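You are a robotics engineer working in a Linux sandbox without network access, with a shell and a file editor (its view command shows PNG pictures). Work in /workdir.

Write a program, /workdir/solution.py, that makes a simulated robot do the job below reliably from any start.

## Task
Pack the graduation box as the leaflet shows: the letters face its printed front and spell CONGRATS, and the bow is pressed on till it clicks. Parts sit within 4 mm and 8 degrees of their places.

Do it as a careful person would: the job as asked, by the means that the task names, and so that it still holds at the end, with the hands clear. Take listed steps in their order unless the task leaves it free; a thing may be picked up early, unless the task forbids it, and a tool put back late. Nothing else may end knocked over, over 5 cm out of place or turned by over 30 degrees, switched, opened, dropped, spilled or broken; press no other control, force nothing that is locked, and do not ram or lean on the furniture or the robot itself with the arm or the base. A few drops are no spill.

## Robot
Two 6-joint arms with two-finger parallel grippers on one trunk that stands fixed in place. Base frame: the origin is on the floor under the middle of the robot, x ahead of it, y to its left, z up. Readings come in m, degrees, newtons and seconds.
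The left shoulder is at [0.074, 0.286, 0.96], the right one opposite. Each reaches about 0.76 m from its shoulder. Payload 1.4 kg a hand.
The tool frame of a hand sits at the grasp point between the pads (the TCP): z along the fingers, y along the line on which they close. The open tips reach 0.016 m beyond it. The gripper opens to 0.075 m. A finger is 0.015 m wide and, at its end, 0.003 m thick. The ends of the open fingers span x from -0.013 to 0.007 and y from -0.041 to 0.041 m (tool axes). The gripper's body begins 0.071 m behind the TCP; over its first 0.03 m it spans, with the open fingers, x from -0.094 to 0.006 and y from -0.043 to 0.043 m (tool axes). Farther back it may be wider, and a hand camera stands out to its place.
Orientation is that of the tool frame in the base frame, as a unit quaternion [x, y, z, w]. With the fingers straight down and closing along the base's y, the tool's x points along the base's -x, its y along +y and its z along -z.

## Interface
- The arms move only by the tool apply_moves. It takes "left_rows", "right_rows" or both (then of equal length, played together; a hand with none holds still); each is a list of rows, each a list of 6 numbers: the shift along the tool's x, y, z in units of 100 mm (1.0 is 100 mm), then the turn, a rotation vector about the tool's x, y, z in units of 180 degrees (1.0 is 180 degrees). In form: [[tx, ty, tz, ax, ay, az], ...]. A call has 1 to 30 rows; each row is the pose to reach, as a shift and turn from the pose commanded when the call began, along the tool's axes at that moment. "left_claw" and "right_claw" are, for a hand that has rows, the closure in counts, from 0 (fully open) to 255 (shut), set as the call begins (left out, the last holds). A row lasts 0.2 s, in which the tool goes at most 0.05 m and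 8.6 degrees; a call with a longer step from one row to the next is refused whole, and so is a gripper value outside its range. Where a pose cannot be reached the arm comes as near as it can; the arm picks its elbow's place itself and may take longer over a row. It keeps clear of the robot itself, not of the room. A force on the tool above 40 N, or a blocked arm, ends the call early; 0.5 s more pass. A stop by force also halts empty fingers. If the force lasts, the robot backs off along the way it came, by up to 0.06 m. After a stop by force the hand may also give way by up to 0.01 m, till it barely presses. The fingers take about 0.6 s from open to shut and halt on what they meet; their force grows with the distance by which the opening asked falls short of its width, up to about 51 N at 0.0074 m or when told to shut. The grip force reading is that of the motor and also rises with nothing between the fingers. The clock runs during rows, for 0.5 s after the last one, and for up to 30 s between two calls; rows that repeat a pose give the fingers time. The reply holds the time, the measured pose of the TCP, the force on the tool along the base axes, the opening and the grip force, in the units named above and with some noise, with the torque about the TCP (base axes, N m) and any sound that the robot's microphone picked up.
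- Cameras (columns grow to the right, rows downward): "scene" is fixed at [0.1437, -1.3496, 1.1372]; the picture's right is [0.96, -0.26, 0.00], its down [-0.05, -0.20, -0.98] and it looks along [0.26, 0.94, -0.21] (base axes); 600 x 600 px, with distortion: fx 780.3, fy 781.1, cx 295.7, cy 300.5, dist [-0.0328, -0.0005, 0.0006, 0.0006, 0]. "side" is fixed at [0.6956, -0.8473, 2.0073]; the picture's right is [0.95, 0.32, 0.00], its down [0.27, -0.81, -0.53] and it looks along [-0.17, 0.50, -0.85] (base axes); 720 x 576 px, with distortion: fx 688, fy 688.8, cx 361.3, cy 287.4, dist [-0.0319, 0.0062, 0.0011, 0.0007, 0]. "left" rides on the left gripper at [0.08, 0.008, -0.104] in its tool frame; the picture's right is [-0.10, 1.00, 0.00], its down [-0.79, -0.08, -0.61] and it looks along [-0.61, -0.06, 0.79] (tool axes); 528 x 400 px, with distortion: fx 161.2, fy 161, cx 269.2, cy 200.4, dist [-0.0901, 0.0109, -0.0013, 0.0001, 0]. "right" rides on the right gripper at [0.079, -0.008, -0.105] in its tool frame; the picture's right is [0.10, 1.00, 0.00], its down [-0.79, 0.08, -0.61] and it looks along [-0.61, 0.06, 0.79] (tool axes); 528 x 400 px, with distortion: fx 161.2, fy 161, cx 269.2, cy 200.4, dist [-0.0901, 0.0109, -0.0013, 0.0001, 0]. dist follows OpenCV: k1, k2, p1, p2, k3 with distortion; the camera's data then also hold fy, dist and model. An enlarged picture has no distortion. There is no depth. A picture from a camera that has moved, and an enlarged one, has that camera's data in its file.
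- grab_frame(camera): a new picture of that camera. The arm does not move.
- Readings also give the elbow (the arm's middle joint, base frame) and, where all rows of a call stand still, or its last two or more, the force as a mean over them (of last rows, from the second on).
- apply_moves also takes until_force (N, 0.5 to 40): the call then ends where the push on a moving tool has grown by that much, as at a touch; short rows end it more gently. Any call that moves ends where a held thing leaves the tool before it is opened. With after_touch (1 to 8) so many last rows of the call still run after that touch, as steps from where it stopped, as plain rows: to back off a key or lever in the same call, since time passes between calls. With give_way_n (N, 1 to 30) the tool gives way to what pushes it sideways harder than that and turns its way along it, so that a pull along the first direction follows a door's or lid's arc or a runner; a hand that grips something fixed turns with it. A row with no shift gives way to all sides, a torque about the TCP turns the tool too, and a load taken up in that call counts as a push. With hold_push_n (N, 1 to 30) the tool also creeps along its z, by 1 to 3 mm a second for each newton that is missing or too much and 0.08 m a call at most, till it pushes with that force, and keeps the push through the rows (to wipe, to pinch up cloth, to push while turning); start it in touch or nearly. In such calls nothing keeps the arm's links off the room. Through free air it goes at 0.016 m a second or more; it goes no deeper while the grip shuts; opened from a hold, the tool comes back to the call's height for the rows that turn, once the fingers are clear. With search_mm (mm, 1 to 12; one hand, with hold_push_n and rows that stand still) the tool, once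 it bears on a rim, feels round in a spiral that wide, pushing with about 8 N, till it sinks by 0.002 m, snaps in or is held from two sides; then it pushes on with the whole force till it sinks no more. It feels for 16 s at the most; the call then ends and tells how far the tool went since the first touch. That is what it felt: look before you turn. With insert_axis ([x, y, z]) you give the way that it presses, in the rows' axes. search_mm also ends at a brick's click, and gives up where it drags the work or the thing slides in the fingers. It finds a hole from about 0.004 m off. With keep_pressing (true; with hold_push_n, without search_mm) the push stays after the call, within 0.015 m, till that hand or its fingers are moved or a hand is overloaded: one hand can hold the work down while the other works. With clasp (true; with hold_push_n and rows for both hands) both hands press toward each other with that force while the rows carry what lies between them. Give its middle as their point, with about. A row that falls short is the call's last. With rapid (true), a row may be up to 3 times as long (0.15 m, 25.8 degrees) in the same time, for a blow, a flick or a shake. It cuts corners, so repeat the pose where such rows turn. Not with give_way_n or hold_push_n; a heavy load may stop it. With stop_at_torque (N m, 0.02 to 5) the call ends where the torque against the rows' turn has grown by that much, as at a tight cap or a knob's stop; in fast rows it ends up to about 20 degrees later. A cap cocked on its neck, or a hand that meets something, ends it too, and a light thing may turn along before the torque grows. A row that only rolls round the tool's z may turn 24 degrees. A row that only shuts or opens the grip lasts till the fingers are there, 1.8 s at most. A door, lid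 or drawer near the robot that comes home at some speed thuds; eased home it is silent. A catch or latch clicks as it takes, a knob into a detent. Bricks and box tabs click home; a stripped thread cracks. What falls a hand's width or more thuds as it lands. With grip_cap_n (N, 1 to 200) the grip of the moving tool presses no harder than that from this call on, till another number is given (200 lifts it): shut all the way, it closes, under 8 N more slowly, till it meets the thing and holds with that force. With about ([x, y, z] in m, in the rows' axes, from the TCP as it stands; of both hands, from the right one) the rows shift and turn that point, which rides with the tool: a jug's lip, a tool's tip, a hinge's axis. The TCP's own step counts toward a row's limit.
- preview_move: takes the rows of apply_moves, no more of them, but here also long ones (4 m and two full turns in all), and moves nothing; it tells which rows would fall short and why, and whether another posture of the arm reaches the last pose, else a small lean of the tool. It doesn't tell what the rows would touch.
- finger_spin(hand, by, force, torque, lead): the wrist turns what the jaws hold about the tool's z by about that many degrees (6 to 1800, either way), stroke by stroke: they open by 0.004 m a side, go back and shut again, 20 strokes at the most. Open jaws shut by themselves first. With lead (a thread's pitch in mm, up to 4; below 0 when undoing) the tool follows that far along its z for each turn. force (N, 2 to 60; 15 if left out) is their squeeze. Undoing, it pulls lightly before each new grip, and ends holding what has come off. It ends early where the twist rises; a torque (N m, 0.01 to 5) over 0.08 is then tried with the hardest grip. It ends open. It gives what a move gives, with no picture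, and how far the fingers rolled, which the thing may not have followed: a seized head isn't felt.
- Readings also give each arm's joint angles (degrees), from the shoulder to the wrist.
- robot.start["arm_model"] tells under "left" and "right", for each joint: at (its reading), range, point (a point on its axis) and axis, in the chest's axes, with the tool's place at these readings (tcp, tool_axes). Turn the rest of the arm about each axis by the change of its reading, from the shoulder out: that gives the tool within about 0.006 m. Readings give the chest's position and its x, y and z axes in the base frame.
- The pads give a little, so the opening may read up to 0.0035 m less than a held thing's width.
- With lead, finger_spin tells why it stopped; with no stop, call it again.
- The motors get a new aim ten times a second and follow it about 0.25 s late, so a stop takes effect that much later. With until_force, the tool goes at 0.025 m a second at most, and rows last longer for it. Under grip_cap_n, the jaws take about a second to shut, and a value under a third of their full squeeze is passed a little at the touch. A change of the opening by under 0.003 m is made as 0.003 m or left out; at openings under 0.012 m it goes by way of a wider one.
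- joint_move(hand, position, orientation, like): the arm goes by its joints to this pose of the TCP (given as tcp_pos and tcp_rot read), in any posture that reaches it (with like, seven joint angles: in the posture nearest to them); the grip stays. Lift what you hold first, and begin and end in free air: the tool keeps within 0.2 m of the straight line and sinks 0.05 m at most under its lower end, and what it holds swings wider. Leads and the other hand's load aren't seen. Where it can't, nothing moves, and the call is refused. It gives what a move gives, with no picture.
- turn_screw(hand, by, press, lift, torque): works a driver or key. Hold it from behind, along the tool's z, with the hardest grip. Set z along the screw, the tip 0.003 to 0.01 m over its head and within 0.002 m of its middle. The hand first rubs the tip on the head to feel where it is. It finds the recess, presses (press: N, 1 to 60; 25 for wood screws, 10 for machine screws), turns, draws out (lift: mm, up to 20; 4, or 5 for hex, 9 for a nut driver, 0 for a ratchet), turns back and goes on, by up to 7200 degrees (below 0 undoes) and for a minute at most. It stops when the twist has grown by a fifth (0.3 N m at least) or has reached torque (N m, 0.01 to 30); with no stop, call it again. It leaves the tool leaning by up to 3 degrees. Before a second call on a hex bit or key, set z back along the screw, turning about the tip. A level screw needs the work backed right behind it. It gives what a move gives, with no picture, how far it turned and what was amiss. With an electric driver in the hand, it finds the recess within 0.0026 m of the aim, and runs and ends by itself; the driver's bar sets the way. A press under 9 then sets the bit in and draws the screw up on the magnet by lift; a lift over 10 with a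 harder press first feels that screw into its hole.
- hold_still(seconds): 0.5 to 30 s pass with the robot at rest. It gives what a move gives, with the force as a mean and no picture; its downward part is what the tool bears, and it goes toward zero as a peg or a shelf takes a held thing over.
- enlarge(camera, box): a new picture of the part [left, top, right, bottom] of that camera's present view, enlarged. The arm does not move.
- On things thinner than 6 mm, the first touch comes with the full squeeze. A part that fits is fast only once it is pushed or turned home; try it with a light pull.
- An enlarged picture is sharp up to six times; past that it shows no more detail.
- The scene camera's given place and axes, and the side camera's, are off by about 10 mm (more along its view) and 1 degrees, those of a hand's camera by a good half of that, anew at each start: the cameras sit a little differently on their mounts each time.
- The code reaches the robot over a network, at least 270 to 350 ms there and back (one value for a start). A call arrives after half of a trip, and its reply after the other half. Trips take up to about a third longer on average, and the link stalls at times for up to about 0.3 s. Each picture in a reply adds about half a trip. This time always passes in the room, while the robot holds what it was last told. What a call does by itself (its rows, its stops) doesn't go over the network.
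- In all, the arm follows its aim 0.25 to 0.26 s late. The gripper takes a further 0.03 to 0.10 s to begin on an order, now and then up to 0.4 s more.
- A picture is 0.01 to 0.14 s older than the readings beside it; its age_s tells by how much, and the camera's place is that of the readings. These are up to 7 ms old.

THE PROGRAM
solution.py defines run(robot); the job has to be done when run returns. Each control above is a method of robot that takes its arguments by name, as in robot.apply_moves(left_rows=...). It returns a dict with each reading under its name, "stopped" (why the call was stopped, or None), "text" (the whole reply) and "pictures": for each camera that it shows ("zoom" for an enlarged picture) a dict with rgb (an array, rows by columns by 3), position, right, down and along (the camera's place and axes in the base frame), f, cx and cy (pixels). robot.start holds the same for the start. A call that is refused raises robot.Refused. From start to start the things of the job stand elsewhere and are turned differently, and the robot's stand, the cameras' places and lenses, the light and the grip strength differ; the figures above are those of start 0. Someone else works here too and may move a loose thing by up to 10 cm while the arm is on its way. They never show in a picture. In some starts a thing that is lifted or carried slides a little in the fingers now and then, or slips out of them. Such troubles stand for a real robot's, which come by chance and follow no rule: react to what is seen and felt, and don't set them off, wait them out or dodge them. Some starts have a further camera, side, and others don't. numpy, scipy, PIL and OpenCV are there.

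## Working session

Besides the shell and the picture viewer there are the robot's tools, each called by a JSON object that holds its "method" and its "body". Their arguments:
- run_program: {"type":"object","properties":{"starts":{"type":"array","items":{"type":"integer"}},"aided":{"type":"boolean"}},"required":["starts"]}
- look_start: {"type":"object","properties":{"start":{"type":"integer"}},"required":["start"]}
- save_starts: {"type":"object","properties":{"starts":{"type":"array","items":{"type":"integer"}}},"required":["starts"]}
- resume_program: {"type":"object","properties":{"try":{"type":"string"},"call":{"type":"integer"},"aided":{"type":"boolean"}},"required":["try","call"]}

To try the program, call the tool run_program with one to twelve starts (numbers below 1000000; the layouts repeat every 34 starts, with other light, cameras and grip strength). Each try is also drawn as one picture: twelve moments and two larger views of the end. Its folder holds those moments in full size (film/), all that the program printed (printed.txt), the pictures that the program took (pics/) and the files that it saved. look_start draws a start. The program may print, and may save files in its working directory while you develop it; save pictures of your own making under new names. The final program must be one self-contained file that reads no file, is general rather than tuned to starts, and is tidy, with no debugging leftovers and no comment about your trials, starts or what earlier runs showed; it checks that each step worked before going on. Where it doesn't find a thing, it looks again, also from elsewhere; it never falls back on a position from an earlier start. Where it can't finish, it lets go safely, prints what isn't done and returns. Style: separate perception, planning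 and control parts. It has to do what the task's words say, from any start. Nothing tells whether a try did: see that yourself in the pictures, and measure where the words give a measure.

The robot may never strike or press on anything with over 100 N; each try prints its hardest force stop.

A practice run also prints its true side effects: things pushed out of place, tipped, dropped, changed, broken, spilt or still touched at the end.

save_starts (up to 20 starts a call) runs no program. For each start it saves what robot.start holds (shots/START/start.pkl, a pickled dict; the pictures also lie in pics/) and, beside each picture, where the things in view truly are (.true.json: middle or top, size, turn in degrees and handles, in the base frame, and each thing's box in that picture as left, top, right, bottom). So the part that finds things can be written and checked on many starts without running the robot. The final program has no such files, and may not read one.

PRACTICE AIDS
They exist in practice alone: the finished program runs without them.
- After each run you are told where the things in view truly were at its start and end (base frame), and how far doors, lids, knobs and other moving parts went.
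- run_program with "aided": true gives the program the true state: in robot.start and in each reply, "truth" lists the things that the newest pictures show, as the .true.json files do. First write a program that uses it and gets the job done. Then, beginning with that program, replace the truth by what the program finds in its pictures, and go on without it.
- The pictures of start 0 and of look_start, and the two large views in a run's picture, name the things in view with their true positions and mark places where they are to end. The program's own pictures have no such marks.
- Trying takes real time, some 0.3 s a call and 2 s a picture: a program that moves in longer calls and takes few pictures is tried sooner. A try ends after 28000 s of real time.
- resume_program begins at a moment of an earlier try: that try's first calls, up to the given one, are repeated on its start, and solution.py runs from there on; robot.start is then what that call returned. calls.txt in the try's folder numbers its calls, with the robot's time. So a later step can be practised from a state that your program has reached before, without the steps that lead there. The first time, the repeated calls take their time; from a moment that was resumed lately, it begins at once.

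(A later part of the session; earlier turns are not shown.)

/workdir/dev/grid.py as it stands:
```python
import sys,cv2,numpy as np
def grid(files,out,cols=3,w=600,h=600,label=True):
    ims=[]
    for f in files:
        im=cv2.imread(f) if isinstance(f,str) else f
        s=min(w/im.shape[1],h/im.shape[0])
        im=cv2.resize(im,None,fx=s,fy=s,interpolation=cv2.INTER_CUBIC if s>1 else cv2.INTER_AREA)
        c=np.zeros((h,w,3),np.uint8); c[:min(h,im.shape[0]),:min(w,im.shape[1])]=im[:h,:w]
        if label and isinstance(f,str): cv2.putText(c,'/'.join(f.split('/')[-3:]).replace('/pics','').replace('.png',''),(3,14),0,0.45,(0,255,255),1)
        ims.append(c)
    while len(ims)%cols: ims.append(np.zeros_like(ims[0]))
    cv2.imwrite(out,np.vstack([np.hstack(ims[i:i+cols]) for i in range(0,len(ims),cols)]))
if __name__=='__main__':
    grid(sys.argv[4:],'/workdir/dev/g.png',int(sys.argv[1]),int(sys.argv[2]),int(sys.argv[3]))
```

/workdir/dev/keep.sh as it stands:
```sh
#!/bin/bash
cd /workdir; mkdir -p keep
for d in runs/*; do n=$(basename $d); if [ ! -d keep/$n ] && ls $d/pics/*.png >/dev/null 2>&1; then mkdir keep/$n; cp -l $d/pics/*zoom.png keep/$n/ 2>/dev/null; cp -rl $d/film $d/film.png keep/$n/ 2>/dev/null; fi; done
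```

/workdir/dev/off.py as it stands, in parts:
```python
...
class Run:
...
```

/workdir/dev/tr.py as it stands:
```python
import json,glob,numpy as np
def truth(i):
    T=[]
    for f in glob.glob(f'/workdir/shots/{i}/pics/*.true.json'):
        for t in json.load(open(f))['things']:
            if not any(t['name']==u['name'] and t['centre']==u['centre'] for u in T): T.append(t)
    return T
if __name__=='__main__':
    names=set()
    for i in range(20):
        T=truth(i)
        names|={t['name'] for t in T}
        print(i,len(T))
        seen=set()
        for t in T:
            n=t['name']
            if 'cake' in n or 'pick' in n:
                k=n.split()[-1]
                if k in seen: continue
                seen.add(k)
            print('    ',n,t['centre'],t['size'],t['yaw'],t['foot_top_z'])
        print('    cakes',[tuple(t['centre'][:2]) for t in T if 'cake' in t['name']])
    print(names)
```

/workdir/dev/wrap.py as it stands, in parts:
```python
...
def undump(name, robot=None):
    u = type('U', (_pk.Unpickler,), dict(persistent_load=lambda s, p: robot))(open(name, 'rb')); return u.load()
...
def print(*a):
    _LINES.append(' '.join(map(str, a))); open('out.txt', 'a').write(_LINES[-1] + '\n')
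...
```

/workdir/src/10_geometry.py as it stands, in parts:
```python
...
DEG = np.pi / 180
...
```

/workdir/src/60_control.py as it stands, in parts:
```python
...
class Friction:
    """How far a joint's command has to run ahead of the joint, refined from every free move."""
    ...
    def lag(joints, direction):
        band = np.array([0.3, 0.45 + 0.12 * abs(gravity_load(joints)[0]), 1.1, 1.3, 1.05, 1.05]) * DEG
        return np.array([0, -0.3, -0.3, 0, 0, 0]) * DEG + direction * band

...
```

View /workdir/dev/g.png

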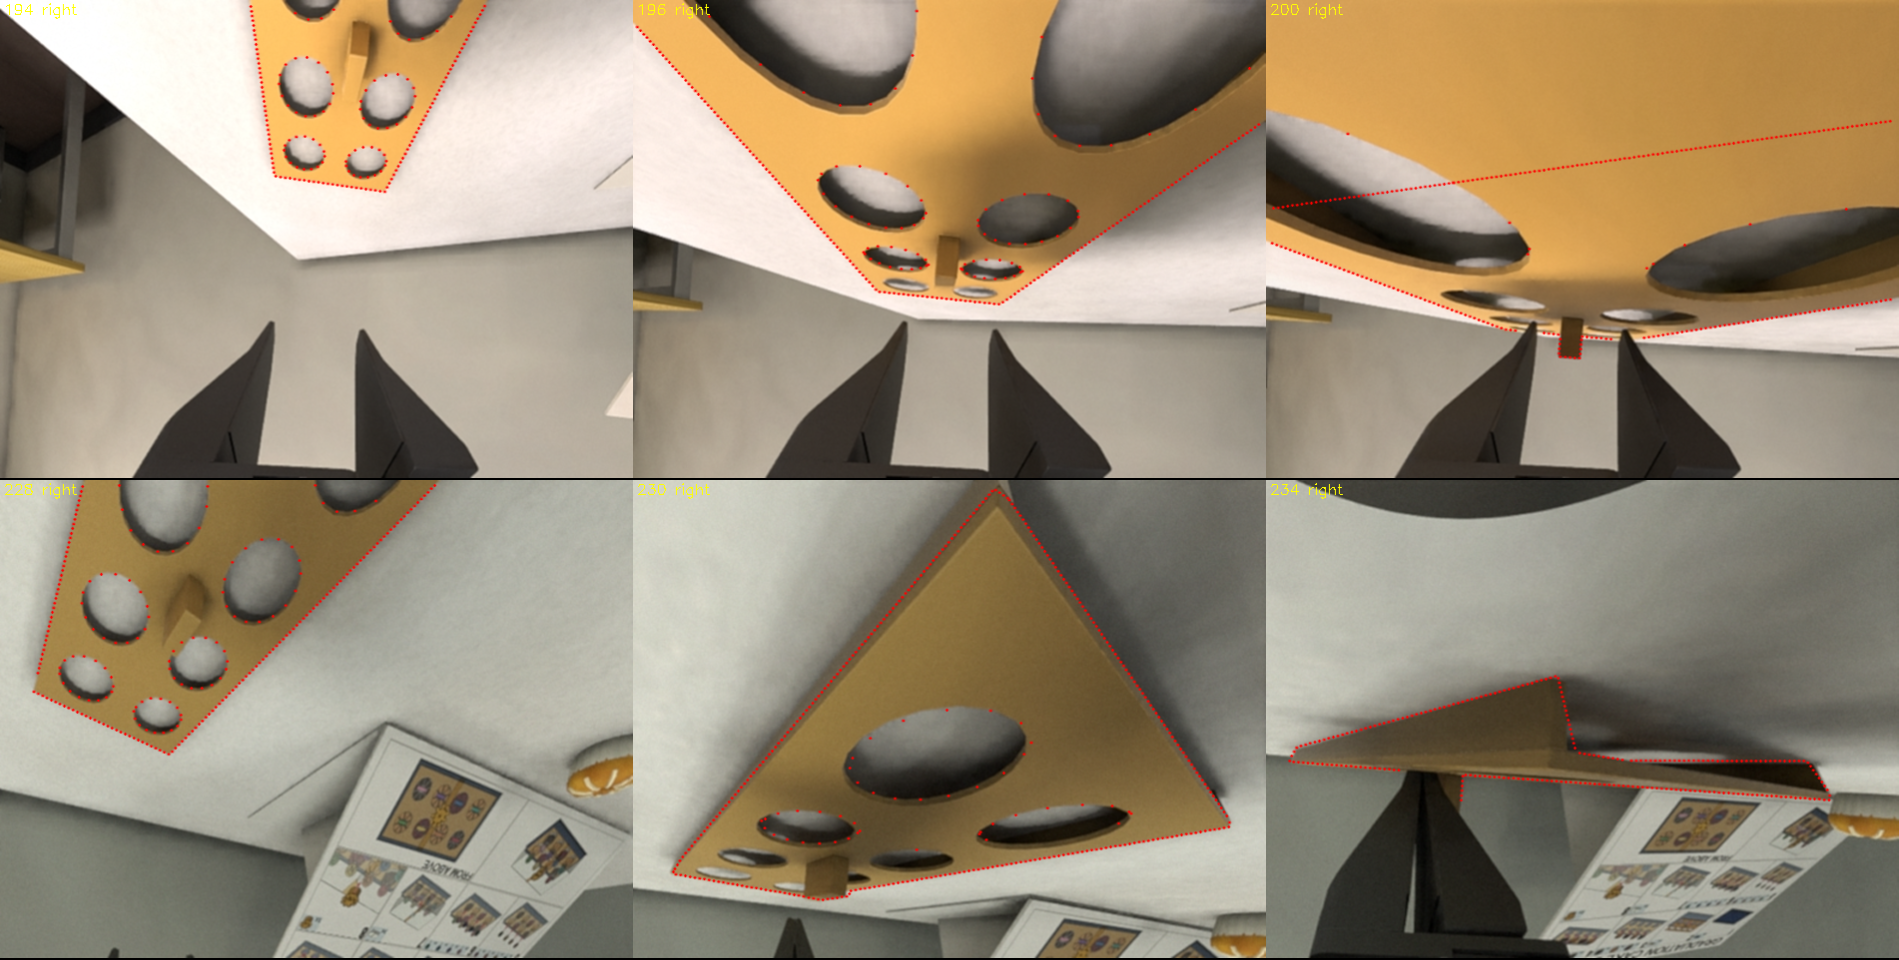

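```bash
cd /workdir && for s in 6 7 8; do echo "--- $s"; tail -n 24 runs/043_start$s/out.txt | grep -v again | cut -c1-125; done
```

```text
--- 6
--- 7
[102] seated  chocolate  err   0.9   1.6   1.9 |   0.4   0.2   0.3 gap 35.7 grip 3.3 F  -0.4   0.2   3.0 J3 104
[104] hold    chocolate  sup 0.93 n 149 d  -0.7   0.0   0.4 |  -0.1   0.9   0.5 | truth  -2.5   1.0   0.9 yaw -21.5
[107] locate  chocolate  sup 0.79 n 245 d   0.7   0.1   2.2 |   0.0  -0.2  -0.4 | truth  -1.7   1.0   1.3 yaw -21.9
== lemon cake right tilt 4 cost 0.1
[112] locate  lemon cake sup 0.90 n 208 d  -1.2  -1.2   3.1 |   0.2  -0.1  -0.5 | truth   0.7  -1.7   2.1 yaw -22.5
[114] locate  lemon cake sup 0.83 n 235 d  -1.3   1.5  -1.1 |   0.0  -0.0  -0.2 | truth  -0.6  -0.1   1.1 yaw 22.4
[116] down    lemon cake err -51.7 -84.2   7.7 |   2.5   2.8 -15.0 gap 60.5 grip 0.0 F  -2.3  -1.5  -0.2 J3 87
[118] locate  lemon cake sup 0.74 n 129 d  -0.1   0.7  -1.2 |  -0.2   0.2   0.6 | truth  -0.6   0.6  -0.1 yaw -22.0
[120] gripped lemon cake err -52.3 -84.4   8.5 |   2.5   2.7 -14.9 gap 35.6 grip 0.1 F  -1.8  -0.1   0.1 J3 87
[124] hold    lemon cake sup 0.01 n 208 d   0.7   2.8  -1.4 |  -1.8  -0.1  -1.6 | truth -104.9 -554.7 100.8 yaw -14.7
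[124] LOST lemon cake
--- 8
```

```bash
cd /workdir && for s in 6 8; do echo "--- $s"; grep -v again runs/043_start$s/out.txt | tail -n 22 | cut -c1-125; done; cd dev; python3 - <<'E'
from off import *
R=Run(43,7)
for m in R.moves:
    if 110<=m['call']<=118: print(m['call'],m['q0']/DEG,m['goal']/DEG,m['q']/DEG,m['cmd']/DEG,m['stopped'])
for e in R.log:
    if 113<=e[0]<=117: print(e[0],e[1],len(e[2].get('right_rows',[])),e[3]['clock'],e[3]['right_joint angles'],e[3]['right_tcp_pos'],e[3]['right_force'])
E
```

```text
--- 6
[316] hover   lemon cake err   0.0  -0.4  -1.3 |  -0.3   0.1   0.2 gap 35.5 grip 3.3 F   0.1   0.4   0.9 J3 71
[318] hold    lemon cake sup 0.85 n 147 d   1.2   1.2  -0.9 |  -0.8  -0.2  -0.8 | truth  -0.4  -2.7   2.0 yaw 22.4
[319] locate  box        sup 0.99 n 171 d  -0.1   0.4   0.1 |  -0.0   0.0   0.1 | truth  -1.2  -3.2   2.2 yaw -89.7
[319] miss    lemon cake max 0.8 z  -1.4  -1.4
[320] seated  lemon cake err  -3.8  -1.0  -1.2 |  -0.3   0.9   0.2 gap 35.5 grip 3.7 F  -0.5  -0.4   1.6 J3 72
[322] hold    lemon cake sup 0.59 n 147 d   3.5   2.9   0.4 |   2.6  -3.9  -3.3 | truth   0.4  -3.1   2.4 yaw 20.8
[325] locate  lemon cake sup 0.57 n 226 d  -2.5  -1.6   0.8 |   0.0   0.2   1.8 | truth  -1.1  -3.5   2.4 yaw -22.4
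[325] result  lemon cake   2.3  -1.6   0.8 yaw -75.6 True
== red velvet cake left tilt 28 cost 1.4
[330] locate  red velvet sup 0.89 n 243 d  -0.2   0.2   1.9 |   0.2  -0.4  -1.0 | truth   2.0  -1.4   5.3 yaw 22.0
[332] locate  red velvet sup 0.81 n 213 d  -2.3   0.1  -1.6 |   0.2   0.2   0.1 | truth  -0.1  -1.3   3.7 yaw 22.1
[334] down    red velvet err  -1.7  -1.7  -0.1 |  -0.1   0.1   0.0 gap 59.2 grip 0.1 F   0.5  -0.4   2.2 J3 127
[336] locate  red velvet sup 0.73 n 195 d  -0.7  -0.4   0.2 |   0.0   0.3  -0.0 | truth  -0.7  -1.7   3.9 yaw 22.0
  [337] STOPPED ['stopped in row 2 (left hand): the held thing left the tool; the comman']
[338] gripped red velvet err  -0.6  -1.9  -0.2 |  -0.2   0.0  -0.1 gap 34.4 grip 3.4 F   0.5  -0.3  -0.4 J3 127
[342] hold    red velvet sup 0.86 n 126 d   0.3   0.3  -0.1 |   0.8  -0.1   0.3 | truth  -0.9  -2.0   1.9 yaw -22.3
[343] locate  box        sup 0.89 n 167 d  -3.5  25.9  -0.4 |  -0.0  -0.1  -0.3 | truth  -4.7  22.7   1.8 yaw 90.0
[343] miss    red velvet max 25.3 z  48.1  48.1
[344] hover   red velvet err   1.4  -4.2  -1.4 |  -0.7  -0.3  -0.4 gap 34.4 grip 3.6 F   0.3  -0.6   1.9 J3 79
[346] hold    red velvet sup 0.80 n 124 d   0.7   0.6   0.0 |   1.8  -0.2   1.0 | truth  -0.4  -1.6   1.4 yaw -20.7
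[347] locate  box        sup 0.72 n 161 d  -2.2  11.9  -0.5 |   0.2  -0.1   0.2 | truth  -6.9  34.5   1.4 yaw -89.9
[347] LOST box
--- 8
[217] locate  box        sup 1.00 n 162 d   2.0   1.7  -0.4 |  -0.0   0.1  -0.0 | truth   1.2   2.3  -1.2 yaw 89.6
[217] miss    insert     max 17.5 z  80.9  83.5
[218] hover   insert     err  -6.5   8.1  -4.8 |  -0.1   1.6   0.7 gap 26.0 grip 17.8 F  -1.1   0.1   1.5 J3 119
[220] hold    insert     sup 0.86 n 354 d   0.4  -0.1   0.0 |  -0.1  -0.2   0.1 | truth  -0.9   1.6   0.5 yaw 90.0
[221] locate  box        sup 0.94 n 175 d  -0.7  -0.3  -0.9 |  -0.1  -0.1  -0.1 | truth   0.5   2.1  -2.1 yaw 89.4
[221] miss    insert     max 11.7 z  -6.7  -0.5
[223] hover   insert     err  -9.3   6.1  -5.3 |   0.0   1.9   0.5 gap 26.0 grip 17.4 F  -0.5  -0.1   1.3 J3 119
[225] hold    insert     sup 0.88 n 354 d   0.4  -0.0   0.0 |  -0.1  -0.2   0.1 | truth  -0.7   1.7   1.9 yaw 89.8
[226] locate  box        sup 0.99 n 146 d  -0.0  -0.6   0.3 |  -0.1  -0.0   0.1 | truth   0.4   1.4  -1.8 yaw 89.5
[226] miss    insert     max 12.8 z -10.1  -2.1
[228] hover   insert     err  -6.3   6.9  -4.5 |   0.0   1.8   0.5 gap 26.0 grip 17.2 F   0.3   0.1   1.1 J3 119
[230] hold    insert     sup 0.88 n 354 d   0.4  -0.1  -0.0 |  -0.1  -0.2   0.1 | truth  -0.5   1.8   0.9 yaw 89.8
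[231] locate  box        sup 0.96 n 162 d   0.0   0.0  -0.1 |  -0.0   0.1  -0.0 | truth   0.5   1.4  -1.9 yaw 89.5
[231] miss    insert     max 10.7 z  -7.7  -1.2
[233] hover   insert     err  -9.2   6.4  -7.1 |  -0.0   2.1   0.4 gap 26.0 grip 17.2 F  -0.8   0.3   0.9 J3 119
[235] hold    insert     sup 0.88 n 354 d   0.4  -0.1   0.0 |  -0.1  -0.2   0.1 | truth  -0.8   2.1   1.8 yaw 89.8
[236] locate  box        sup 1.00 n 141 d   0.2   0.5   0.1 |  -0.0  -0.0   0.0 | truth   0.6   1.9  -1.8 yaw 89.5
[236] miss    insert     max 13.0 z -11.8  -2.9
[237] seated  insert     err  -3.7   6.8   4.2 |   0.1   0.7   0.5 gap 25.8 grip 17.4 F  -3.0  -2.3   9.0 J3 120
[239] hold    insert     sup 0.81 n 148 d  -0.8  -0.3  -0.1 |  -0.4   3.9  -0.3 | truth   0.7   1.6   2.9 yaw 89.5
[242] locate  insert     sup 0.55 n 233 d   1.6   1.2   3.7 |  -0.4   3.0   0.9 | truth   0.5   2.9   2.4 yaw -89.6
[242] LOST insert
111 [-34.505  12.142  88.578  75.713  91.04    1.253] [43.565 43.212 43.525 87.    89.218 -6.628] [28.963 36.333 53.623 86.308 86.779 -5.639] [44.159 44.776 42.169 88.313 88.04  -7.535] None
113 [28.963 36.333 53.623 86.308 86.779 -5.639] [43.757 49.028 73.674 54.045 89.248 -6.481] [29.646 42.36  83.395 52.625 87.287 -5.606] [44.502 50.81  72.168 52.738 90.462 -7.536] None
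115 [29.646 42.36  83.395 52.625 87.287 -5.606] [44.031 51.362 75.436 49.945 89.265 -6.207] [30.288 44.76  86.634 48.599 87.263 -4.751] [44.926 53.306 73.93  51.361 90.629 -7.263] None
116 [30.288 44.76  86.634 48.599 87.263 -4.751] [44.048 53.023 76.264 47.456 89.266 -6.19 ] [30.531 46.59  87.363 46.032 87.261 -4.651] [45.093 55.125 74.608 48.873 90.78  -7.246] None
117 [30.531 46.59  87.363 46.032 87.261 -4.651] [30.531 46.59  87.363 46.032 87.261 -4.651] [30.606 46.535 87.528 45.776 87.314 -4.681] [45.093 54.063 75.378 48.093 90.78  -7.246] None
113 apply_moves 24 249.6 [29.8, 42.4, 0.0, 83.6, 52.4, 87.4, -5.6] [0.4012, -0.1009, 0.8184] [-0.3, -1.1, 0.5]Traceback (most recent call last):
  File "<stdin>", line 6, in <module>
KeyError: 'clock'
```

```bash
cd /workdir/dev; python3 - <<'E'
from off import *
R=Run(43,7)
for m in R.moves:
    if 105<=m['call']<=111: print(m['call'],m['side'],m['q0']/DEG,m['goal']/DEG,m['q']/DEG,m['stopped'])
for e in R.log:
    if 107<=e[0]<=111 and e[1]!='enlarge': print(e[0],e[1],[(k,len(v) if isinstance(v,list) else v) for k,v in e[2].items()],e[3]['clock'],e[3]['right_joint angles'],e[3]['left_joint angles'],e[3]['right_tcp_pos'],e[3]['left_tcp_pos'],e[3]['right_force'])
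print(R.log[110][3]['text'][:300])
E
grep -n "" ../runs/043_start7/calls.txt | sed -n 109,114p | cut -c1-200
```

```text
106 left [-31.812  38.159 104.892  21.495  88.858  -1.941] [-31.821  33.096 102.562  28.884  88.856  -1.95 ] [-31.795  33.161 102.397  29.195  88.767  -2.381] None
108 left [-31.795  33.161 102.397  29.195  88.767  -2.381] [-31.835  24.201  72.476  68.076  88.756  -2.42 ] [-31.604  24.364  72.052  68.485  88.87   -2.573] None
109 left [-31.604  24.364  72.052  68.485  88.87   -2.573] [-34.94   12.542  88.026  75.622  88.96   -0.857] [-34.678  12.581  87.823  75.847  89.554  -0.579] None
111 right [-34.505  12.142  88.578  75.713  91.04    1.253] [43.565 43.212 43.525 87.    89.218 -6.628] [28.963 36.333 53.623 86.308 86.779 -5.639] None
108 apply_moves [('left_rows', 15)] 235.5 [-34.6, 12.2, 0.0, 88.6, 75.6, 91.0, 1.4] [-31.8, 24.4, 0.0, 72.1, 68.4, 88.7, -2.6] [0.3049, -0.4711, 0.9884] [0.4003, 0.5088, 0.9887] [-0.3, 0.2, -0.1]
109 apply_moves [('left_rows', 7)] 237.8 [-34.6, 12.2, 0.0, 88.6, 75.6, 91.0, 1.4] [-34.9, 12.5, 0.0, 87.9, 75.9, 89.4, -0.5] [0.3049, -0.4711, 0.9884] [0.3077, 0.4708, 0.99] [-0.9, -0.9, -0.3]
110 joint_move [('hand', 'left'), ('position', 3), ('orientation', 4), ('like', 7)] 238.8 [-34.6, 12.2, 0.0, 88.6, 75.6, 91.0, 1.4] [-35.1, 12.2, 0.0, 88.1, 75.8, 88.8, -0.4] [0.3049, -0.4711, 0.9884] [0.307, 0.4696, 0.9905] [-0.6, -0.1, 0.6]
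111 apply_moves [('right_claw', 48), ('right_rows', 26)] 243.4 [29.1, 36.5, 0.0, 53.6, 86.3, 86.6, -5.7] [-35.1, 12.2, 0.0, 88.1, 75.8, 88.8, -0.4] [0.401, -0.1039, 0.9896] [0.3072, 0.4694, 0.9905] [-3.2, -0.7, -2.1]
clock: 243.4
left_tcp_pos: [0.3072, 0.4694, 0.9905]
left_tcp_rot: [-0.298, 0.954, 0.0, 0.035]
left_force: [1.9, 0.6, 1.0]
left_moment: [0.04, 0.01, 0.0]
left_finger_gap: 0.0547
left_gripper_force: 0.1
left_joint angles: [-35.1, 12.2, 0.0, 88.1, 75.8, 88.8, -0.4]
left_elbow: [0.122, 0.3441, 1.2181]
r
109:109 237.8 s apply_moves
110:110 238.8 s joint_move
111:111 243.4 s apply_moves
112:112 243.7 s enlarge
113:113 249.6 s apply_moves
114:114 250.0 s enlarge
```

```bash
cd /workdir/dev; python3 - <<'E'
from off import *
A=[]
for d in sorted(glob.glob('/workdir/runs/0[234]*')):
    if not os.path.exists(d+'/log.pkl'): continue
    try: L=undump(d+'/log.pkl')
    except Exception as e: continue
    first=True
    for m in L['moves']:
        e=np.abs(m['goal']-m['q']).max()/DEG
        if e>4 and not m['stopped']:
            if first: print(d[-12:],m['call'],m['side'],(m['q0']/DEG).round(),(m['goal']/DEG).round(),(m['q']/DEG).round())
            first=False
        else: A.append(m['q']/DEG)
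A=np.array(A); print(len(A),A.min(0),A.max(0)); print(A[np.argsort(-A[:,3])[:8]].round())
R=Run(43,7); print([k for k in R.log[110][3]]); print(R.log[110][3]['text'][-300:])
print(np.array(R.log[110][2]['right_rows'])[-12:].round(3))
E
```

```text
/021_start15 58 right [ 44.  53.  52.  50. 112.   9.] [ 52.  71.  14.  91. 122.  33.] [ 52.  68.  21.  86. 122.  33.]
/022_start14 31 left [ 22.  34.  84.  38.  57. -78.] [ 43.  70.  14.  82. 112.  47.] [ 43.  68.  18.  80. 112.  48.]
s/022_start3 27 left [ 58.  44.  56.  62. 122.  35.] [ 49.  57.  14.  84. 111.  53.] [ 49.  54.  21.  80. 111.  53.]
s/024_start2 17 left [ 43.  58.  32.  59. 117.   9.] [ 27.  67.  14.  77.  82. -42.] [ 27.  65.  20.  73.  82. -43.]
s/024_start9 45 right [-35.  11.  90.  75.  90.  -0.] [37. 57. 26. 67. 90. -0.] [38. 59. 22. 67. 91.  1.]
s/030_start2 37 left [12. 35. 46. 84. 89. -4.] [11. 50. 27. 65. 89. -4.] [11. 52. 22. 67. 89. -3.]
s/031_start2 37 left [12. 35. 46. 85. 89. -4.] [11. 50. 27. 65. 89. -4.] [11. 52. 22. 67. 89. -3.]
s/038_start1 74 right [ 52.  54.  29.  82. 116.  30.] [29. 51. 28. 80. 90. -2.] [29. 54. 18. 83. 90. -2.]
/043_start15 166 left [-35.  13.  88.  76.  91.   3.] [16. 46. 40. 76. 95. 18.] [16. 49. 34. 80. 94. 19.]
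s/043_start4 401 right [-14.  -9. 141.  23.  89.  -3.] [ 32.  63.  35.  63. 103.  37.] [ 32.  61.  39.  61. 104.  37.]
s/043_start6 249 right [ 32.  43.  82.  38.  65. -65.] [ 32.  38.  53.  72.  65. -65.] [ 32.  39.  48.  73.  66. -65.]
s/043_start7 111 right [-35.  12.  89.  76.  91.   1.] [44. 43. 44. 87. 89. -7.] [29. 36. 54. 86. 87. -6.]
s/043_start8 204 right [14. 36. 79. 59. 87. 10.] [-12.  59.  45.  41.  78. -15.] [-12.  57.  49.  39.  77. -15.]
s/043_start9 75 right [28. 33. 78. 29. 74.  7.] [25. 50. 28. 74. 89.  1.] [25. 52. 23. 76. 89.  1.]
5084 [ -41.081  -28.714   16.156  -46.665   45.251 -102.765] [ 69.985  86.061 158.29   87.393 129.361  94.325]
[[37. 57. 22. 87. 90. -9.]
 [26. 44. 39. 87. 85. -8.]
 [17. 36. 55. 87. 89.  1.]
 [16. 44. 46. 87. 90. 15.]
 [59. 42. 44. 87. 90. -5.]
 [34. 36. 53. 87. 94. 39.]
 [24. 42. 46. 87. 94. 24.]
 [34. 46. 38. 87. 87. -1.]]
['stopped', 'text', 'clock', 'left_tcp_pos', 'left_tcp_rot', 'left_force', 'left_moment', 'left_finger_gap', 'left_gripper_force', 'left_joint angles', 'left_elbow', 'right_tcp_pos', 'right_tcp_rot', 'right_force', 'right_moment', 'right_finger_gap', 'right_gripper_force', 'right_joint angles', 'right_elbow', 'right hand out of reach, approached as far as the arm can', "right joints allow a turn about the tool's z of", 'chest position', 'chest axes', 'truth']
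reach, approached as far as the arm can: row 18 (row 18: joint 4 at its end (1 is at the shoulder); short by 0.025 m and 4.0 degrees)
right joints allow a turn about the tool's z of: [130.0, -110.0]
chest position: [0.0001, 0.0, 0.9598]
chest axes: [[1.0, 0.0, 0.0], [0.0, 1.0, 0.0], [0.0, 0.0, 1.0]]
[[ 0.952  3.176 -0.095 -0.041  0.018 -0.346]
 [ 1.174  3.381 -0.119 -0.043  0.017 -0.373]
 [ 1.389  3.55  -0.143 -0.044  0.017 -0.398]
 [ 1.59   3.687 -0.165 -0.046  0.017 -0.419]
 [ 1.765  3.799 -0.183 -0.048  0.016 -0.437]
 [ 1.905  3.902 -0.194 -0.05   0.013 -0.451]
 [ 2.017  3.986 -0.203 -0.053  0.009 -0.462]
 [ 2.107  4.05  -0.21  -0.056  0.007 -0.47 ]
 [ 2.178  4.099 -0.216 -0.058  0.004 -0.477]
 [ 2.236  4.138 -0.221 -0.06   0.003 -0.482]
 [ 2.288  4.172 -0.225 -0.061  0.001 -0.486]
 [ 2.288  4.172 -0.225 -0.061  0.001 -0.486]]
```

```bash
cd /workdir/dev; python3 - <<'E'
from off import *
np.set_printoptions(precision=1)
for st,a,b in ((8,196,237),(5,186,199)):
  R=Run(43,st)
  for m in R.moves:
    if a<=m['call']<=b: print(m['call'],m['side'][0],'goal',(m['goal']/DEG).round().astype(int),'step',(m['goal']-m['q0'])/DEG,'err',(m['q']-m['goal'])/DEG,'cmd-q',(m['cmd']-m['q'])/DEG,str(m['stopped'] or '')[-20:])
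for d in sorted(glob.glob('/workdir/runs/04[0-3]*')):
    L=undump(d+'/log.pkl')['log']
    for e in L:
        for k in e[3]:
            if 'out of reach' in k: print(d[-12:],e[0],e[3][k])
E
```

```text
198 r goal [13 48 86 41 89  9] step [-2.7  1.5 -2.8  1.3 -0.  -0.8] err [ 0.8 -1.   1.8 -0.9 -0.5  0.5] cmd-q [-2.9  4.8 -4.1  1.5 -0.5 -1.6] 
199 r goal [14 47 88 41 88 10] step [0. 0. 0. 0. 0. 0.] err [-0.   0.1 -0.2  0.1 -0.  -0. ] cmd-q [-2.9  3.7 -3.1  0.6 -0.5 -1.6] 
201 r goal [14 43 85 47 88 10] step [-0.  -4.3 -2.5  6.7 -0.  -0. ] err [ 0.1 -0.9  0.8 -0.4 -0.1  0.1] cmd-q [-2.2  0.1 -3.   1.  -0.3 -1.2] 
203 r goal [14 37 78 60 88 10] step [-0.  -5.  -7.8 12.8 -0.  -0. ] err [ 0.  -1.   1.  -0.6 -0.7 -0.1] cmd-q [-2.1  0.3 -3.3  1.3 -0.3 -1. ] 
204 r goal [-12  59  45  41  78 -15] step [-26.   22.9 -34.6 -18.   -9.5 -25. ] err [-0.1 -1.5  4.3 -2.4 -0.5  0.2] cmd-q [-2.   5.6 -6.8  1.1 -0.4 -1.3] 
206 r goal [-12  66  46  34  77 -16] step [ 0.   8.2 -3.4 -5.1  0.1 -0.9] err [ 1.2 -1.5  4.6 -2.1 -0.2  0.3] cmd-q [-0.9  5.8 -7.3  1.   1.6 -1.4] 
208 r goal [-12  66  50  29  77 -16] step [-1.2  2.3 -0.5 -2.8  0.3 -0.1] err [ 0.1 -1.   1.9 -1.8 -0.4  0. ] cmd-q [-2.2  5.4 -4.7  0.8  1.8 -1.2] 
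209 r goal [-12  68  51  26  77 -16] step [-0.1  2.4 -0.9 -0.6  0.4 -0. ] err [ 0.1 -1.   2.8 -2.1 -0.3 -0.1] cmd-q [-2.2  5.6 -5.6  1.3  1.6 -1.1] 
210 r goal [-12  67  53  24  77 -16] step [0. 0. 0. 0. 0. 0.] err [ 0.  0. -0.  0.  0.  0.] cmd-q [-2.2  4.4 -4.8  2.   1.6 -1.1] 
213 r goal [-12  63  51  30  77 -16] step [-0.  -3.4 -2.7  6.1 -0.  -0. ] err [ 0.1 -1.5  3.7 -2.1 -0.6 -0. ] cmd-q [-2.1  0.6 -6.5  2.9 -0.3 -1.1] 
214 r goal [-12  58  45  41  77 -16] step [ -0.   -3.4 -10.1  13.5  -0.   -0. ] err [-0.  -1.8  4.  -2.5 -0.4  0. ] cmd-q [-2.   1.1 -7.   3.4 -0.4 -1.2] 
215 r goal [ 38  17 113  19 108  29] step [ 50.1 -39.9  63.9 -19.8  31.2  44.3] err [ 2.3  0.2 -1.   1.7  0.6  1.3] cmd-q [-2.  -0.1  1.  -0.7  0.8 -0.5] 
218 r goal [ 38  27 119   2 107  29] step [ -2.2  10.3   7.8 -18.9  -0.6  -1. ] err [ 1.2  0.4 -0.1  1.5  0.2  0.6] cmd-q [-3.3  3.7  0.2 -2.3 -1.1 -1.7] 
219 r goal [ 39  28 119   3 108  29] step [0. 0. 0. 0. 0. 0.] err [-0.1  0.  -0.   0.1 -0.   0. ] cmd-q [-3.2  2.9 -0.6 -1.6 -1.1 -1.7] 
222 r goal [ 38  24 118   6 107  29] step [-1.2 -3.2 -1.3  2.8 -0.2 -0.5] err [ 0.9 -0.2 -1.1  1.1  0.2  0.5] cmd-q [-3.1  0.2 -2.  -0.2 -1.1 -1.7] 
223 r goal [ 38  27 119   2 107  29] step [-0.8  3.2  2.4 -5.4 -0.2 -0.5] err [0.9 0.1 0.4 1.5 0.  0.5] cmd-q [-3.1  3.9 -0.3 -2.5 -0.9 -1.6] 
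224 r goal [ 39  28 120   3 108  30] step [0. 0. 0. 0. 0. 0.] err [-0.   0.1 -0.  -0.  -0.  -0. ] cmd-q [-3.1  3.  -1.1 -1.7 -0.9 -1.6] 
227 r goal [ 38  24 118   6 107  29] step [-1.  -3.3 -1.6  2.7 -0.1 -0.6] err [ 1.   0.  -1.6  1.5  0.2  0.7] cmd-q [-3.2  0.  -1.5 -0.8 -1.1 -1.8] 
228 r goal [ 38  27 119   2 107  29] step [-0.9  2.9  2.9 -5.8 -0.2 -0.7] err [ 1.   0.4 -0.3  1.8  0.1  0.6] cmd-q [-3.2  3.6  0.3 -2.9 -1.  -1.7] 
229 r goal [ 39  28 119   4 107  29] step [0. 0. 0. 0. 0. 0.] err [-0.  -0.   0.1 -0.2 -0.   0.1] cmd-q [-3.2  2.8 -0.5 -1.9 -0.9 -1.8] 
232 r goal [ 38  24 118   6 107  29] step [-1.  -3.3 -1.1  2.6 -0.  -0.6] err [ 0.9 -0.5 -1.1  0.8  0.1  0.7] cmd-q [-3.1  0.5 -1.9 -0.2 -1.  -1.8] 
233 r goal [ 38  27 119   2 107  29] step [-0.9  3.5  2.4 -5.1 -0.1 -0.7] err [1.  0.5 0.3 1.5 0.1 0.6] cmd-q [-3.2  3.5 -0.2 -2.8 -1.  -1.7] 
234 r goal [ 39  28 120   3 108  30] step [0. 0. 0. 0. 0. 0.] err [ 0.   0.  -0.1  0.1  0.   0. ] cmd-q [-3.2  2.6 -0.9 -2.1 -1.  -1.7] 
237 r goal [ 38  31 120  -3 107  29] step [-0.9  3.5  0.8 -6.7 -0.1 -0.6] err [ 1.  -1.  -0.   1.9  0.1  0.5] cmd-q [-3.2  4.9  0.1 -3.3 -1.  -1.6] 
186 r goal [  5  73  48  11 117  23] step [-0.8  3.3  0.4 -4.4 -0.   0.2] err [ 0.8 -1.5  1.4 -0.1  0.2  0.5] cmd-q [-1.8  4.8 -2.5 -1.4  1.2  0.5] 
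187 r goal [  5  75  48   9 117  23] step [-0.8  3.4 -1.5 -1.7 -0.2 -0.5] err [ 0.8 -1.2  1.5  0.  -0.5  0.2] cmd-q [-1.7  4.7 -2.6 -1.5 -0.8 -1.4] 
188 r goal [  6  73  49   9 116  23] step [0. 0. 0. 0. 0. 0.] err [ 0.   0.1 -0.2 -0.   0.1  0.1] cmd-q [-1.7  3.4 -1.6 -0.7 -0.9 -1.5] 
190 r goal [  5  53  47  32 116  23] step [ -0.1 -20.8  -2.5  23.3  -0.1  -0.1] err [ 0.3 -1.2 -0.9  0.5 -0.5  0. ] cmd-q [-1.2 -1.1 -0.4  0.3 -0.8 -1.2] 
191 r goal [-2 54 32 63 87 -2] step [ -7.5   2.6 -14.3  30.6 -29.1 -25.6] err [ 0.9  0.4 -1.2  0.7 -0.6 -0.2] cmd-q [-1.8  3.   0.1  0.1 -0.7 -1. ] 
193 r goal [  5  53  47  32 117  23] step [  5.6  -1.6  16.3 -32.   30.7  25.5] err [ 0.7  0.2 -0.8  1.6 -0.6  0.1] cmd-q [-0.6  3.3 -0.2 -3.1  1.9  1. ] 
195 r goal [  5  71  46  15 117  23] step [ -0.7  17.8   0.  -18.8   0.7  -0. ] err [ 0.7 -1.1  1.8 -0.1 -0.3 -0.1] cmd-q [-1.7  4.6 -2.8 -1.6  1.7 -1. ] 
197 r goal [  5  73  48  11 117  23] step [-0.6  3.1  0.1 -3.9  0.3  0.1] err [ 0.7 -0.9  1.3 -0.1  0.1  0.2] cmd-q [-1.7  4.6 -2.4 -1.6  1.3  0.8] 
198 r goal [  5  75  48   9 117  23] step [-0.7  2.8 -1.4 -1.7 -0.1 -0.2] err [ 0.6 -0.8  1.2  0.3 -0.1 -0.1] cmd-q [-1.7  4.6 -2.4 -1.9 -1.1 -1.1] 
199 r goal [  5  74  49   9 117  23] step [0. 0. 0. 0. 0. 0.] err [ 0.   0.  -0.  -0.3  0.1 -0.1] cmd-q [-1.7  3.3 -1.6 -0.9 -1.2 -1. ] 
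s/043_start7 111 row 18 (row 18: joint 4 at its end (1 is at the shoulder); short by 0.025 m and 4.0 degrees)
s/043_start7 132 row 7 (row 7: joint 4 at its end (1 is at the shoulder); short by 0.02 m and 3.0 degrees)
s/043_start7 134 row 2 (row 2: joint 4 at its end (1 is at the shoulder); short by 0.033 m and 5.0 degrees)
s/043_start9 380 row 1 (row 1: the arm is stretched; short by 0.012 m and 1.0 degrees)
s/043_start9 383 row 3 (row 3: the arm is stretched; short by 0.022 m and 2.0 degrees)
```

```bash
cd /workdir/dev; python3 - <<'E'
from off import *
np.set_printoptions(precision=1)
R=Run(43,8); L={e[0]:e for e in R.log}; M={m['call']:m for m in R.moves}
for c in range(70,199):
    e=L[c]
    if e[1]=='joint_move' and e[2]['hand']=='right': print(c,'anchor')
    if e[1]=='apply_moves' and 'right_rows' in e[2]:
        m=M.get(c)
        if e[3]['stopped']: print(c,e[3]['stopped'],[l for l in e[3]['text'].split('\n') if 'stopped' in l][0][40:] if c<130 else '')
        if m and np.abs(m['goal']-m['q0']).max()>10*DEG: print(c,(m['goal']/DEG).round().astype(int),'resid',(m['cmd']-m['q']-Friction.lag(m['q'],np.sign(m['goal']-m['q0'])))/DEG)
E
```

```text
71 [ 10  55  38  69  63 -29] resid [-0.4 -0.2  0.6  0.5 -0.2  0.2]
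73 anchor
74 [25 48 35 66 87 -1] resid [ 0.5  0.4 -0.4  0.7  0.3  0.1]
76 [23 27 58 85 88 -1] resid [-0.4 -0.1 -0.1 -0.1 -0.1  0.3]
78 [-6 50 32 68 88 -1] resid [-0.3  0.4  0.2  0.5  0.  -0.2]
80 [-17  23  64  79  88  -1] resid [-0.4  0.1 -0.4  0.1 -0.   0.3]
82 [ 2  3 89 78 88 -2] resid [ 0.4 -0.   0.1  0.1  0.1  0.6]
84 [-36  12  89  74  88  -1] resid [-0.4  0.5  0.7  0.2 -0.2 -0.2]
135 [28 31 61 84 88  3] resid [-1.7  2.1 -0.2 -1.   1.1 -1.1]
137 [28 37 94 44 88  4] resid [-2.8  2.6 -1.1 -0.3  0.7 -0.6]
146 [  0  15 122  37  89  -3] resid [-2.4  2.2 -1.1 -0.8  0.  -0.2]
148 [  1   4 106  64  89  -2] resid [-1.3  2.  -0.3 -1.4  0.8  0.1]
151 [29 29 72 74 88  5] resid [-1.8  2.5 -0.8 -0.6  0.5 -1. ]
153 [29 37 94 44 88  5] resid [-2.8  2.8 -1.5 -0.2  0.4 -0.6]
162 [ -1  17 122  36  89   0] resid [-2.5  2.3 -1.2 -0.9  2.6 -0.3]
173 [  0   8 119  46  88  -1] resid [-1.8  2.4 -0.9 -1.3  0.9 -0. ]
174 [12 47 61 57 93 18] resid [-1.5  2.8 -2.1 -0.1  0.5 -0.8]
176 [12 51 71 43 93 17] resid [-2.3  3.2 -2.8  0.7  0.7 -0.3]
183 [ 16  29 120  14  91  12] resid [-1.6  1.8 -1.4 -1.2  0.  -0.8]
188 [ 18  14 112  37  91  12] resid [-1.7  2.  -0.4 -1.3  0.5  0. ]
189 [15 37 78 61 89 10] resid [-2.2  2.9 -1.9 -0.1  0.8 -0.4]
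191 [15 42 86 47 89 10] resid [-2.4  2.6 -1.7 -0.   0.6 -0.3]
```

```bash
cd /workdir/dev; python3 - <<'E'
from off import *
np.set_printoptions(precision=1)
R=Run(43,8); L={e[0]:e for e in R.log}; M={m['call']:m for m in R.moves}; last=None
for c in range(84,136):
    e=L[c]
    if e[1]=='enlarge': continue
    q=np.array(e[3]['right_joint angles'])
    if last is None or np.abs(q-last).max()>0.15: print(c,e[1],'right',q); last=q
    if e[3]['stopped']: print(c,[l for l in e[3]['text'].split('\n') if 'stopped' in l][0])
    m=M.get(c)
    if m and np.abs(m['goal']-m['q0']).max()>10*DEG: print(c,m['side'],(m['goal']/DEG).round().astype(int),'resid',(m['cmd']-m['q']-Friction.lag(m['q'],np.sign(m['goal']-m['q0'])))/DEG)
E
```

```text
84 apply_moves right [-36.3  11.5   0.   88.   74.   89.   -0.8]
84 right [-36  12  89  74  88  -1] resid [-0.4  0.5  0.7  0.2 -0.2 -0.2]
85 left [36 45 41 80 89  3] resid [ 0.4 -0.2  0.8 -0.6  2.2  0. ]
87 left [36 48 74 44 89  4] resid [ 0.3  0.1  0.3 -0.2  0.1 -0.1]
93 stopped in row 2 (left hand): the held thing left the tool; the commanded pose is now the measured one
94 apply_moves right [-36.2  11.4   0.   88.   74.   88.8  -0.9]
97 left [-15  21 113  32  89   0] resid [ 0.1  3.  -2.5  2.6 -0.9  0.9]
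99 left [-15  27 118  20  90   0] resid [ 0.4  0.2 -0.5  0.1 -0.2  0.1]
108 left [-15  16 110  40  90  -1] resid [-0.1 -0.2 -0.  -0.1 -0.1  0.3]
109 left [40 37 79 62 88  5] resid [ 0.2 -0.3  0.3 -0.4  0.4 -0.1]
111 left [40 41 87 50 88  5] resid [ 0.2 -0.1 -0.1  0.1 -0.  -0.2]
117 stopped in row 2 (left hand): the held thing left the tool; the commanded pose is now the measured one
121 left [-30  32  96  50  89   0] resid [-0.  -0.4 -0.   0.1 -0.8  0.4]
123 left [-30  38 100  40  89   0] resid [ 0.3  0.1 -0.2  0.  -0.5 -0.2]
132 left [-30  27  69  82  89  -1] resid [-0.2  3.5 -0.6  0.3 -0.3  0.1]
133 left [-35  13  88  76  89   0] resid [-0.5  0.2 -0.1 -0.1 -0.8 -0.2]
135 apply_moves right [30.1 29.1  0.  61.4 84.5 86.6  4.6]
135 right [28 31 61 84 88  3] resid [-1.7  2.1 -0.2 -1.   1.1 -1.1]
```

```bash
cd /workdir && grep -B22 -A1 "LOST pick" runs/043_start1/out.txt | cut -c1-125; echo; grep -E "LOST|STOPPED|^==|box  " runs/043_start9/out.txt | sed -n 8,60p | cut -c1-120
```

```text
[525] hold    pick C     sup 0.52 n 102 d  -0.1   0.1  -0.0 |   0.2  -0.5  -0.6 | truth   3.6   3.2   0.0 yaw -88.6
[526] locate  chocolate  sup 0.66 n 172 d   2.0   4.2  -1.8 |  -0.3   0.4   2.8 | truth   4.7   4.3  -1.6 yaw 22.4
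[526] miss    pick C     max 14.1 z  29.6  29.6
[527] hover   pick C     err   3.6  -9.6  -3.5 |  -0.5  -0.5  -0.7 gap 26.6 grip 9.2 F  -2.1  -3.0   1.3 J3 54
[529] hold    pick C     sup 0.52 n 102 d  -0.2   0.4  -0.0 |   0.6  -0.3  -0.8 | truth   4.1   2.7  -0.2 yaw -89.1
[530] locate  chocolate  sup 0.62 n 185 d   0.3  -0.1  -0.5 |  -0.3   0.8   0.1 | truth   5.1   4.2  -2.2 yaw 22.4
[530] miss    pick C     max 8.9 z  -3.1  -3.1
[532] hover   pick C     err   1.7  -8.5  -6.4 |  -0.3   0.2  -0.8 gap 26.6 grip 9.1 F   0.0   0.2   1.3 J3 54
[534] hold    pick C     sup 0.55 n  99 d  -0.2  -0.6   0.0 |  -0.9  -0.2  -1.0 | truth   3.9   2.1   0.7 yaw -88.4
[535] locate  chocolate  sup 0.63 n 177 d   0.9   0.4  -1.3 |  -0.2   0.7   0.3 | truth   6.0   4.6  -3.0 yaw -22.3
[535] miss    pick C     max 8.8 z  -5.3  -5.3
[537] hover   pick C     err  -2.7  -4.6 -10.9 |  -0.3   1.3  -0.2 gap 26.6 grip 8.7 F   0.1  -1.1   0.9 J3 57
[539] hold    pick C     sup 0.60 n  88 d  -0.5   0.5   0.1 |   0.7   0.2  -0.7 | truth   4.3   2.8   0.2 yaw -88.4
[540] locate  chocolate  sup 0.51 n 178 d   0.3  -1.1   2.7 |  -0.3   0.9   0.8 | truth   5.3   3.5  -0.8 yaw -22.5
[540] miss    pick C     max 3.3 z -13.4 -13.4
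[542] hover   pick C     err   0.3  -8.4  -6.5 |  -0.6   0.3  -0.0 gap 26.6 grip 9.1 F  -0.4   0.7   0.7 J3 56
[544] hold    pick C     sup 0.54 n  98 d  -0.5   0.3   0.1 |   0.5   0.2  -0.9 | truth   3.8   3.1   0.1 yaw -88.9
[545] locate  chocolate  sup 0.61 n 181 d  -1.0  -0.2  -1.3 |  -0.3   0.7  -0.2 | truth   4.2   4.3  -2.0 yaw 22.3
[545] miss    pick C     max 9.2 z  -5.5  -5.5
[546] seated  pick C     err   7.7  -8.4  -1.1 |  -0.5  -1.5  -0.3 gap 26.9 grip 9.5 F   1.3   0.0   1.6 J3 57
[548] hold    pick C     sup 0.96 n  54 d  -1.0   1.0   0.5 |   1.6   1.6   0.9 | truth   1.2   2.4  -0.3 yaw -88.1
[551] locate  pick C     sup 0.00 n 114 d   0.0   0.0   0.0 |   0.0   0.0   0.0 | truth  -7.5  16.1   9.4 yaw 50.8
[551] LOST pick C
Traceback (most recent call last):

[118] gripped box        err  -2.2  -0.2  -3.2 |  -0.3   0.5  -0.7 gap 2.9 grip 16.4 F   1.6   0.6   0.2 J3 71
[123] locate  box        sup 1.00 n 260 d  -1.3  -0.6  -1.0 |   0.2  -0.1  -0.5 | truth  -3.9   1.7  -1.3 yaw 89.8
== insert right tilt 36 cost 4.0
[154] locate  box        sup 1.00 n 162 d   1.5  -0.5   0.5 |   0.0  -0.0  -0.1 | truth  -2.4   1.3  -0.8 yaw 89.8
[158] locate  box        sup 0.92 n 180 d  -1.1  -0.3  -0.7 |  -0.1   0.0  -0.1 | truth  -3.5   1.0  -1.5 yaw 89.7
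[163] locate  box        sup 0.98 n 160 d  -0.2  -0.0  -0.2 |  -0.2   0.0  -0.1 | truth  -3.7   0.9  -1.7 yaw 89.6
[168] locate  box        sup 0.98 n 158 d  -0.1  -0.4   0.0 |  -0.2   0.0   0.0 | truth  -3.8   0.6  -1.7 yaw 89.7
[173] locate  box        sup 0.96 n 160 d   0.4   0.4   0.5 |  -0.1   0.0   0.0 | truth  -3.4   1.0  -1.2 yaw 89.7
[181] locate  box        sup 1.00 n 192 d   0.8  -0.0   0.2 |  -0.1   0.1   0.3 | truth  -3.6   0.9  -1.0 yaw 90.0
[185] locate  box        sup 0.88 n 180 d  -2.0   3.8  -3.6 |  -0.2   0.6   0.1 | truth  -5.4   4.8  -4.6 yaw -89.9
[190] locate  box        sup 0.97 n 173 d  -0.8  -0.1   1.6 |   0.0   0.2   0.2 | truth  -6.3   4.6  -3.0 yaw -89.7
[195] locate  box        sup 0.91 n 161 d   0.4   0.3   0.3 |  -0.1   0.2  -0.1 | truth  -5.9   5.0  -2.6 yaw -89.9
[200] locate  box        sup 0.88 n 170 d   0.7  -2.4   1.7 |  -0.1   0.0  -0.1 | truth  -5.2   2.6  -0.9 yaw -90.0
[207] locate  box        sup 1.00 n 131 d   9.4   3.3   0.5 |   0.0  -0.0   0.7 | truth  -1.9  -0.1  -0.4 yaw 89.7
[211] locate  box        sup 0.95 n 155 d  -0.6   0.6   0.3 |  -0.0   0.1   0.0 | truth  -2.5   1.4  -0.1 yaw 89.7
[216] locate  box        sup 0.96 n 179 d  -1.5   1.7  -2.6 |  -0.1   0.2   0.0 | truth  -4.0   2.2  -2.7 yaw 89.7
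[221] locate  box        sup 0.97 n 175 d   0.4  -0.3   0.7 |  -0.1   0.1   0.0 | truth  -3.6   1.8  -2.0 yaw 89.8
[226] locate  box        sup 0.93 n 175 d  -0.3  -0.2   0.2 |  -0.0   0.1   0.0 | truth  -3.9   1.7  -1.7 yaw 89.8
== insert right tilt 36 cost 4.3
[257] locate  box        sup 0.99 n 187 d   3.5   1.2   0.9 |   0.0   0.0   0.5 | truth  -2.4   1.9  -0.9 yaw -89.7
[261] locate  box        sup 0.98 n 166 d  -1.1  -0.5  -0.8 |  -0.1  -0.0  -0.1 | truth  -3.5   1.4  -1.7 yaw -89.7
[266] locate  box        sup 0.96 n 181 d  -0.3   2.7  -2.6 |   0.1   0.3   0.2 | truth  -3.7   4.0  -4.3 yaw -89.6
[271] locate  box        sup 0.96 n 164 d  -0.1  -2.1   2.7 |  -0.2   0.0  -0.2 | truth  -3.8   1.9  -1.6 yaw -89.8
[276] locate  box        sup 0.89 n 177 d  -0.1   3.6  -3.1 |   0.1   0.4   0.3 | truth  -3.9   5.5  -4.8 yaw -89.5
[284] locate  box        sup 0.99 n 209 d   8.0  -1.3   4.1 |   0.0   0.0   1.0 | truth  -2.0   1.1  -0.7 yaw -89.5
[288] locate  box        sup 0.92 n 154 d  -1.1   0.6  -1.0 |  -0.0   0.1   0.2 | truth  -3.0   1.7  -1.7 yaw 89.7
[293] locate  box        sup 0.44 n 155 d  -2.4   3.6   4.1 |  -0.0   0.1   0.2 | truth  -5.4   5.3   2.5 yaw 89.8
[293] LOST box
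[299] again   box        sup 0.99 n 175 d  -4.8   2.4  -0.3 |  -0.0   0.0   0.6 | truth  -2.8   1.4  -0.6 yaw 89.6
[305] locate  box        sup 1.00 n 199 d   1.1   0.3   0.2 |  -0.1   0.1   0.1 | truth  -1.6   1.7  -0.4 yaw 89.6
[310] locate  box        sup 0.96 n 157 d   0.3   0.2  -2.8 |   0.1   0.2  -0.0 | truth  -1.3   0.9  -3.2 yaw -89.4
[315] locate  box        sup 0.98 n  65 d   0.7   0.4   2.3 |  -0.0  -0.0  -0.2 | truth  -0.7   1.3  -0.9 yaw -89.6
[320] locate  box        sup 0.42 n 154 d  -1.4   2.1   2.1 |  -0.0   0.1   0.2 | truth  -2.0   3.4   1.1 yaw -89.4
[320] LOST box
[326] again   box        sup 0.99 n 174 d  -4.1   3.1  -0.2 |   0.0   0.0   0.5 | truth  -2.1   1.1  -0.6 yaw -89.5
[332] locate  box        sup 1.00 n 193 d   0.7  -0.1   0.3 |  -0.1   0.1   0.1 | truth  -1.4   1.0  -0.3 yaw -89.4
[337] locate  box        sup 0.86 n 174 d   2.8  -1.7  -4.4 |  -0.2   0.0  -0.2 | truth   1.4  -0.7  -4.7 yaw -89.6
[342] locate  box        sup 0.95 n 169 d  -3.8   2.1   2.5 |  -0.0  -0.0   0.1 | truth  -2.4   1.4  -2.2 yaw -89.5
[347] locate  box        sup 0.85 n 178 d  -0.5   0.1   0.1 |  -0.0   0.0   0.0 | truth  -3.0   1.5  -2.1 yaw -89.4
[352] locate  box        sup 0.96 n 166 d   6.0   1.6   1.0 |  -0.0   0.1   0.5 | truth  -2.0   1.0  -1.1 yaw -90.0
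[359] locate  box        sup 1.00 n 193 d   2.8  -3.5   0.7 |   0.1  -0.1   0.5 | truth  -1.2   1.5  -0.5 yaw 89.6
[363] locate  box        sup 0.50 n 159 d  -0.2   0.3  -0.6 |  -0.0   0.0   0.0 | truth  -1.4   1.8  -1.0 yaw 89.6
[368] locate  box        sup 1.00 n  53 d   0.0  -0.0   1.5 |   0.0  -0.0  -0.0 | truth  -1.4   1.8   0.5 yaw 89.6
[373] locate  box        sup 0.98 n  62 d   0.3   0.5  -0.7 |   0.0  -0.0   0.1 | truth  -1.1   2.3  -0.2 yaw 89.7
[379] locate  box        sup 1.00 n 159 d  -5.7   0.7   1.4 |   0.1   0.3   0.0 | truth  -6.8   3.0   1.2 yaw 89.7
[386] locate  box        sup 1.00 n 196 d   6.4  -2.3  -1.5 |  -0.1   0.0  -0.1 | truth  -0.5   0.7  -0.3 yaw 89.6
[391] locate  box        sup 1.00 n 159 d  -1.9   0.8  -1.3 |   0.1   0.0   0.2 | truth  -2.4   1.5  -1.6 yaw 89.8
[396] locate  box        sup 1.00 n 166 d   0.3   0.3   0.5 |   0.1  -0.0  -0.1 | truth  -2.2   1.8  -1.1 yaw 89.7
[401] locate  box        sup 0.98 n 163 d  -0.1  -0.7   0.0 |   0.1  -0.0  -0.0 | truth  -2.3   1.1  -1.0 yaw 89.7
[406] locate  box        sup 0.98 n 167 d   0.4   0.6   0.2 |   0.1  -0.0   0.0 | truth  -1.8   1.7  -0.8 yaw 89.7
== insert right tilt 36 cost 6.6
  [491] STOPPED ['stopped in row 5 (right hand): the held thing left the tool; the comma']
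[491] LOST insert
```

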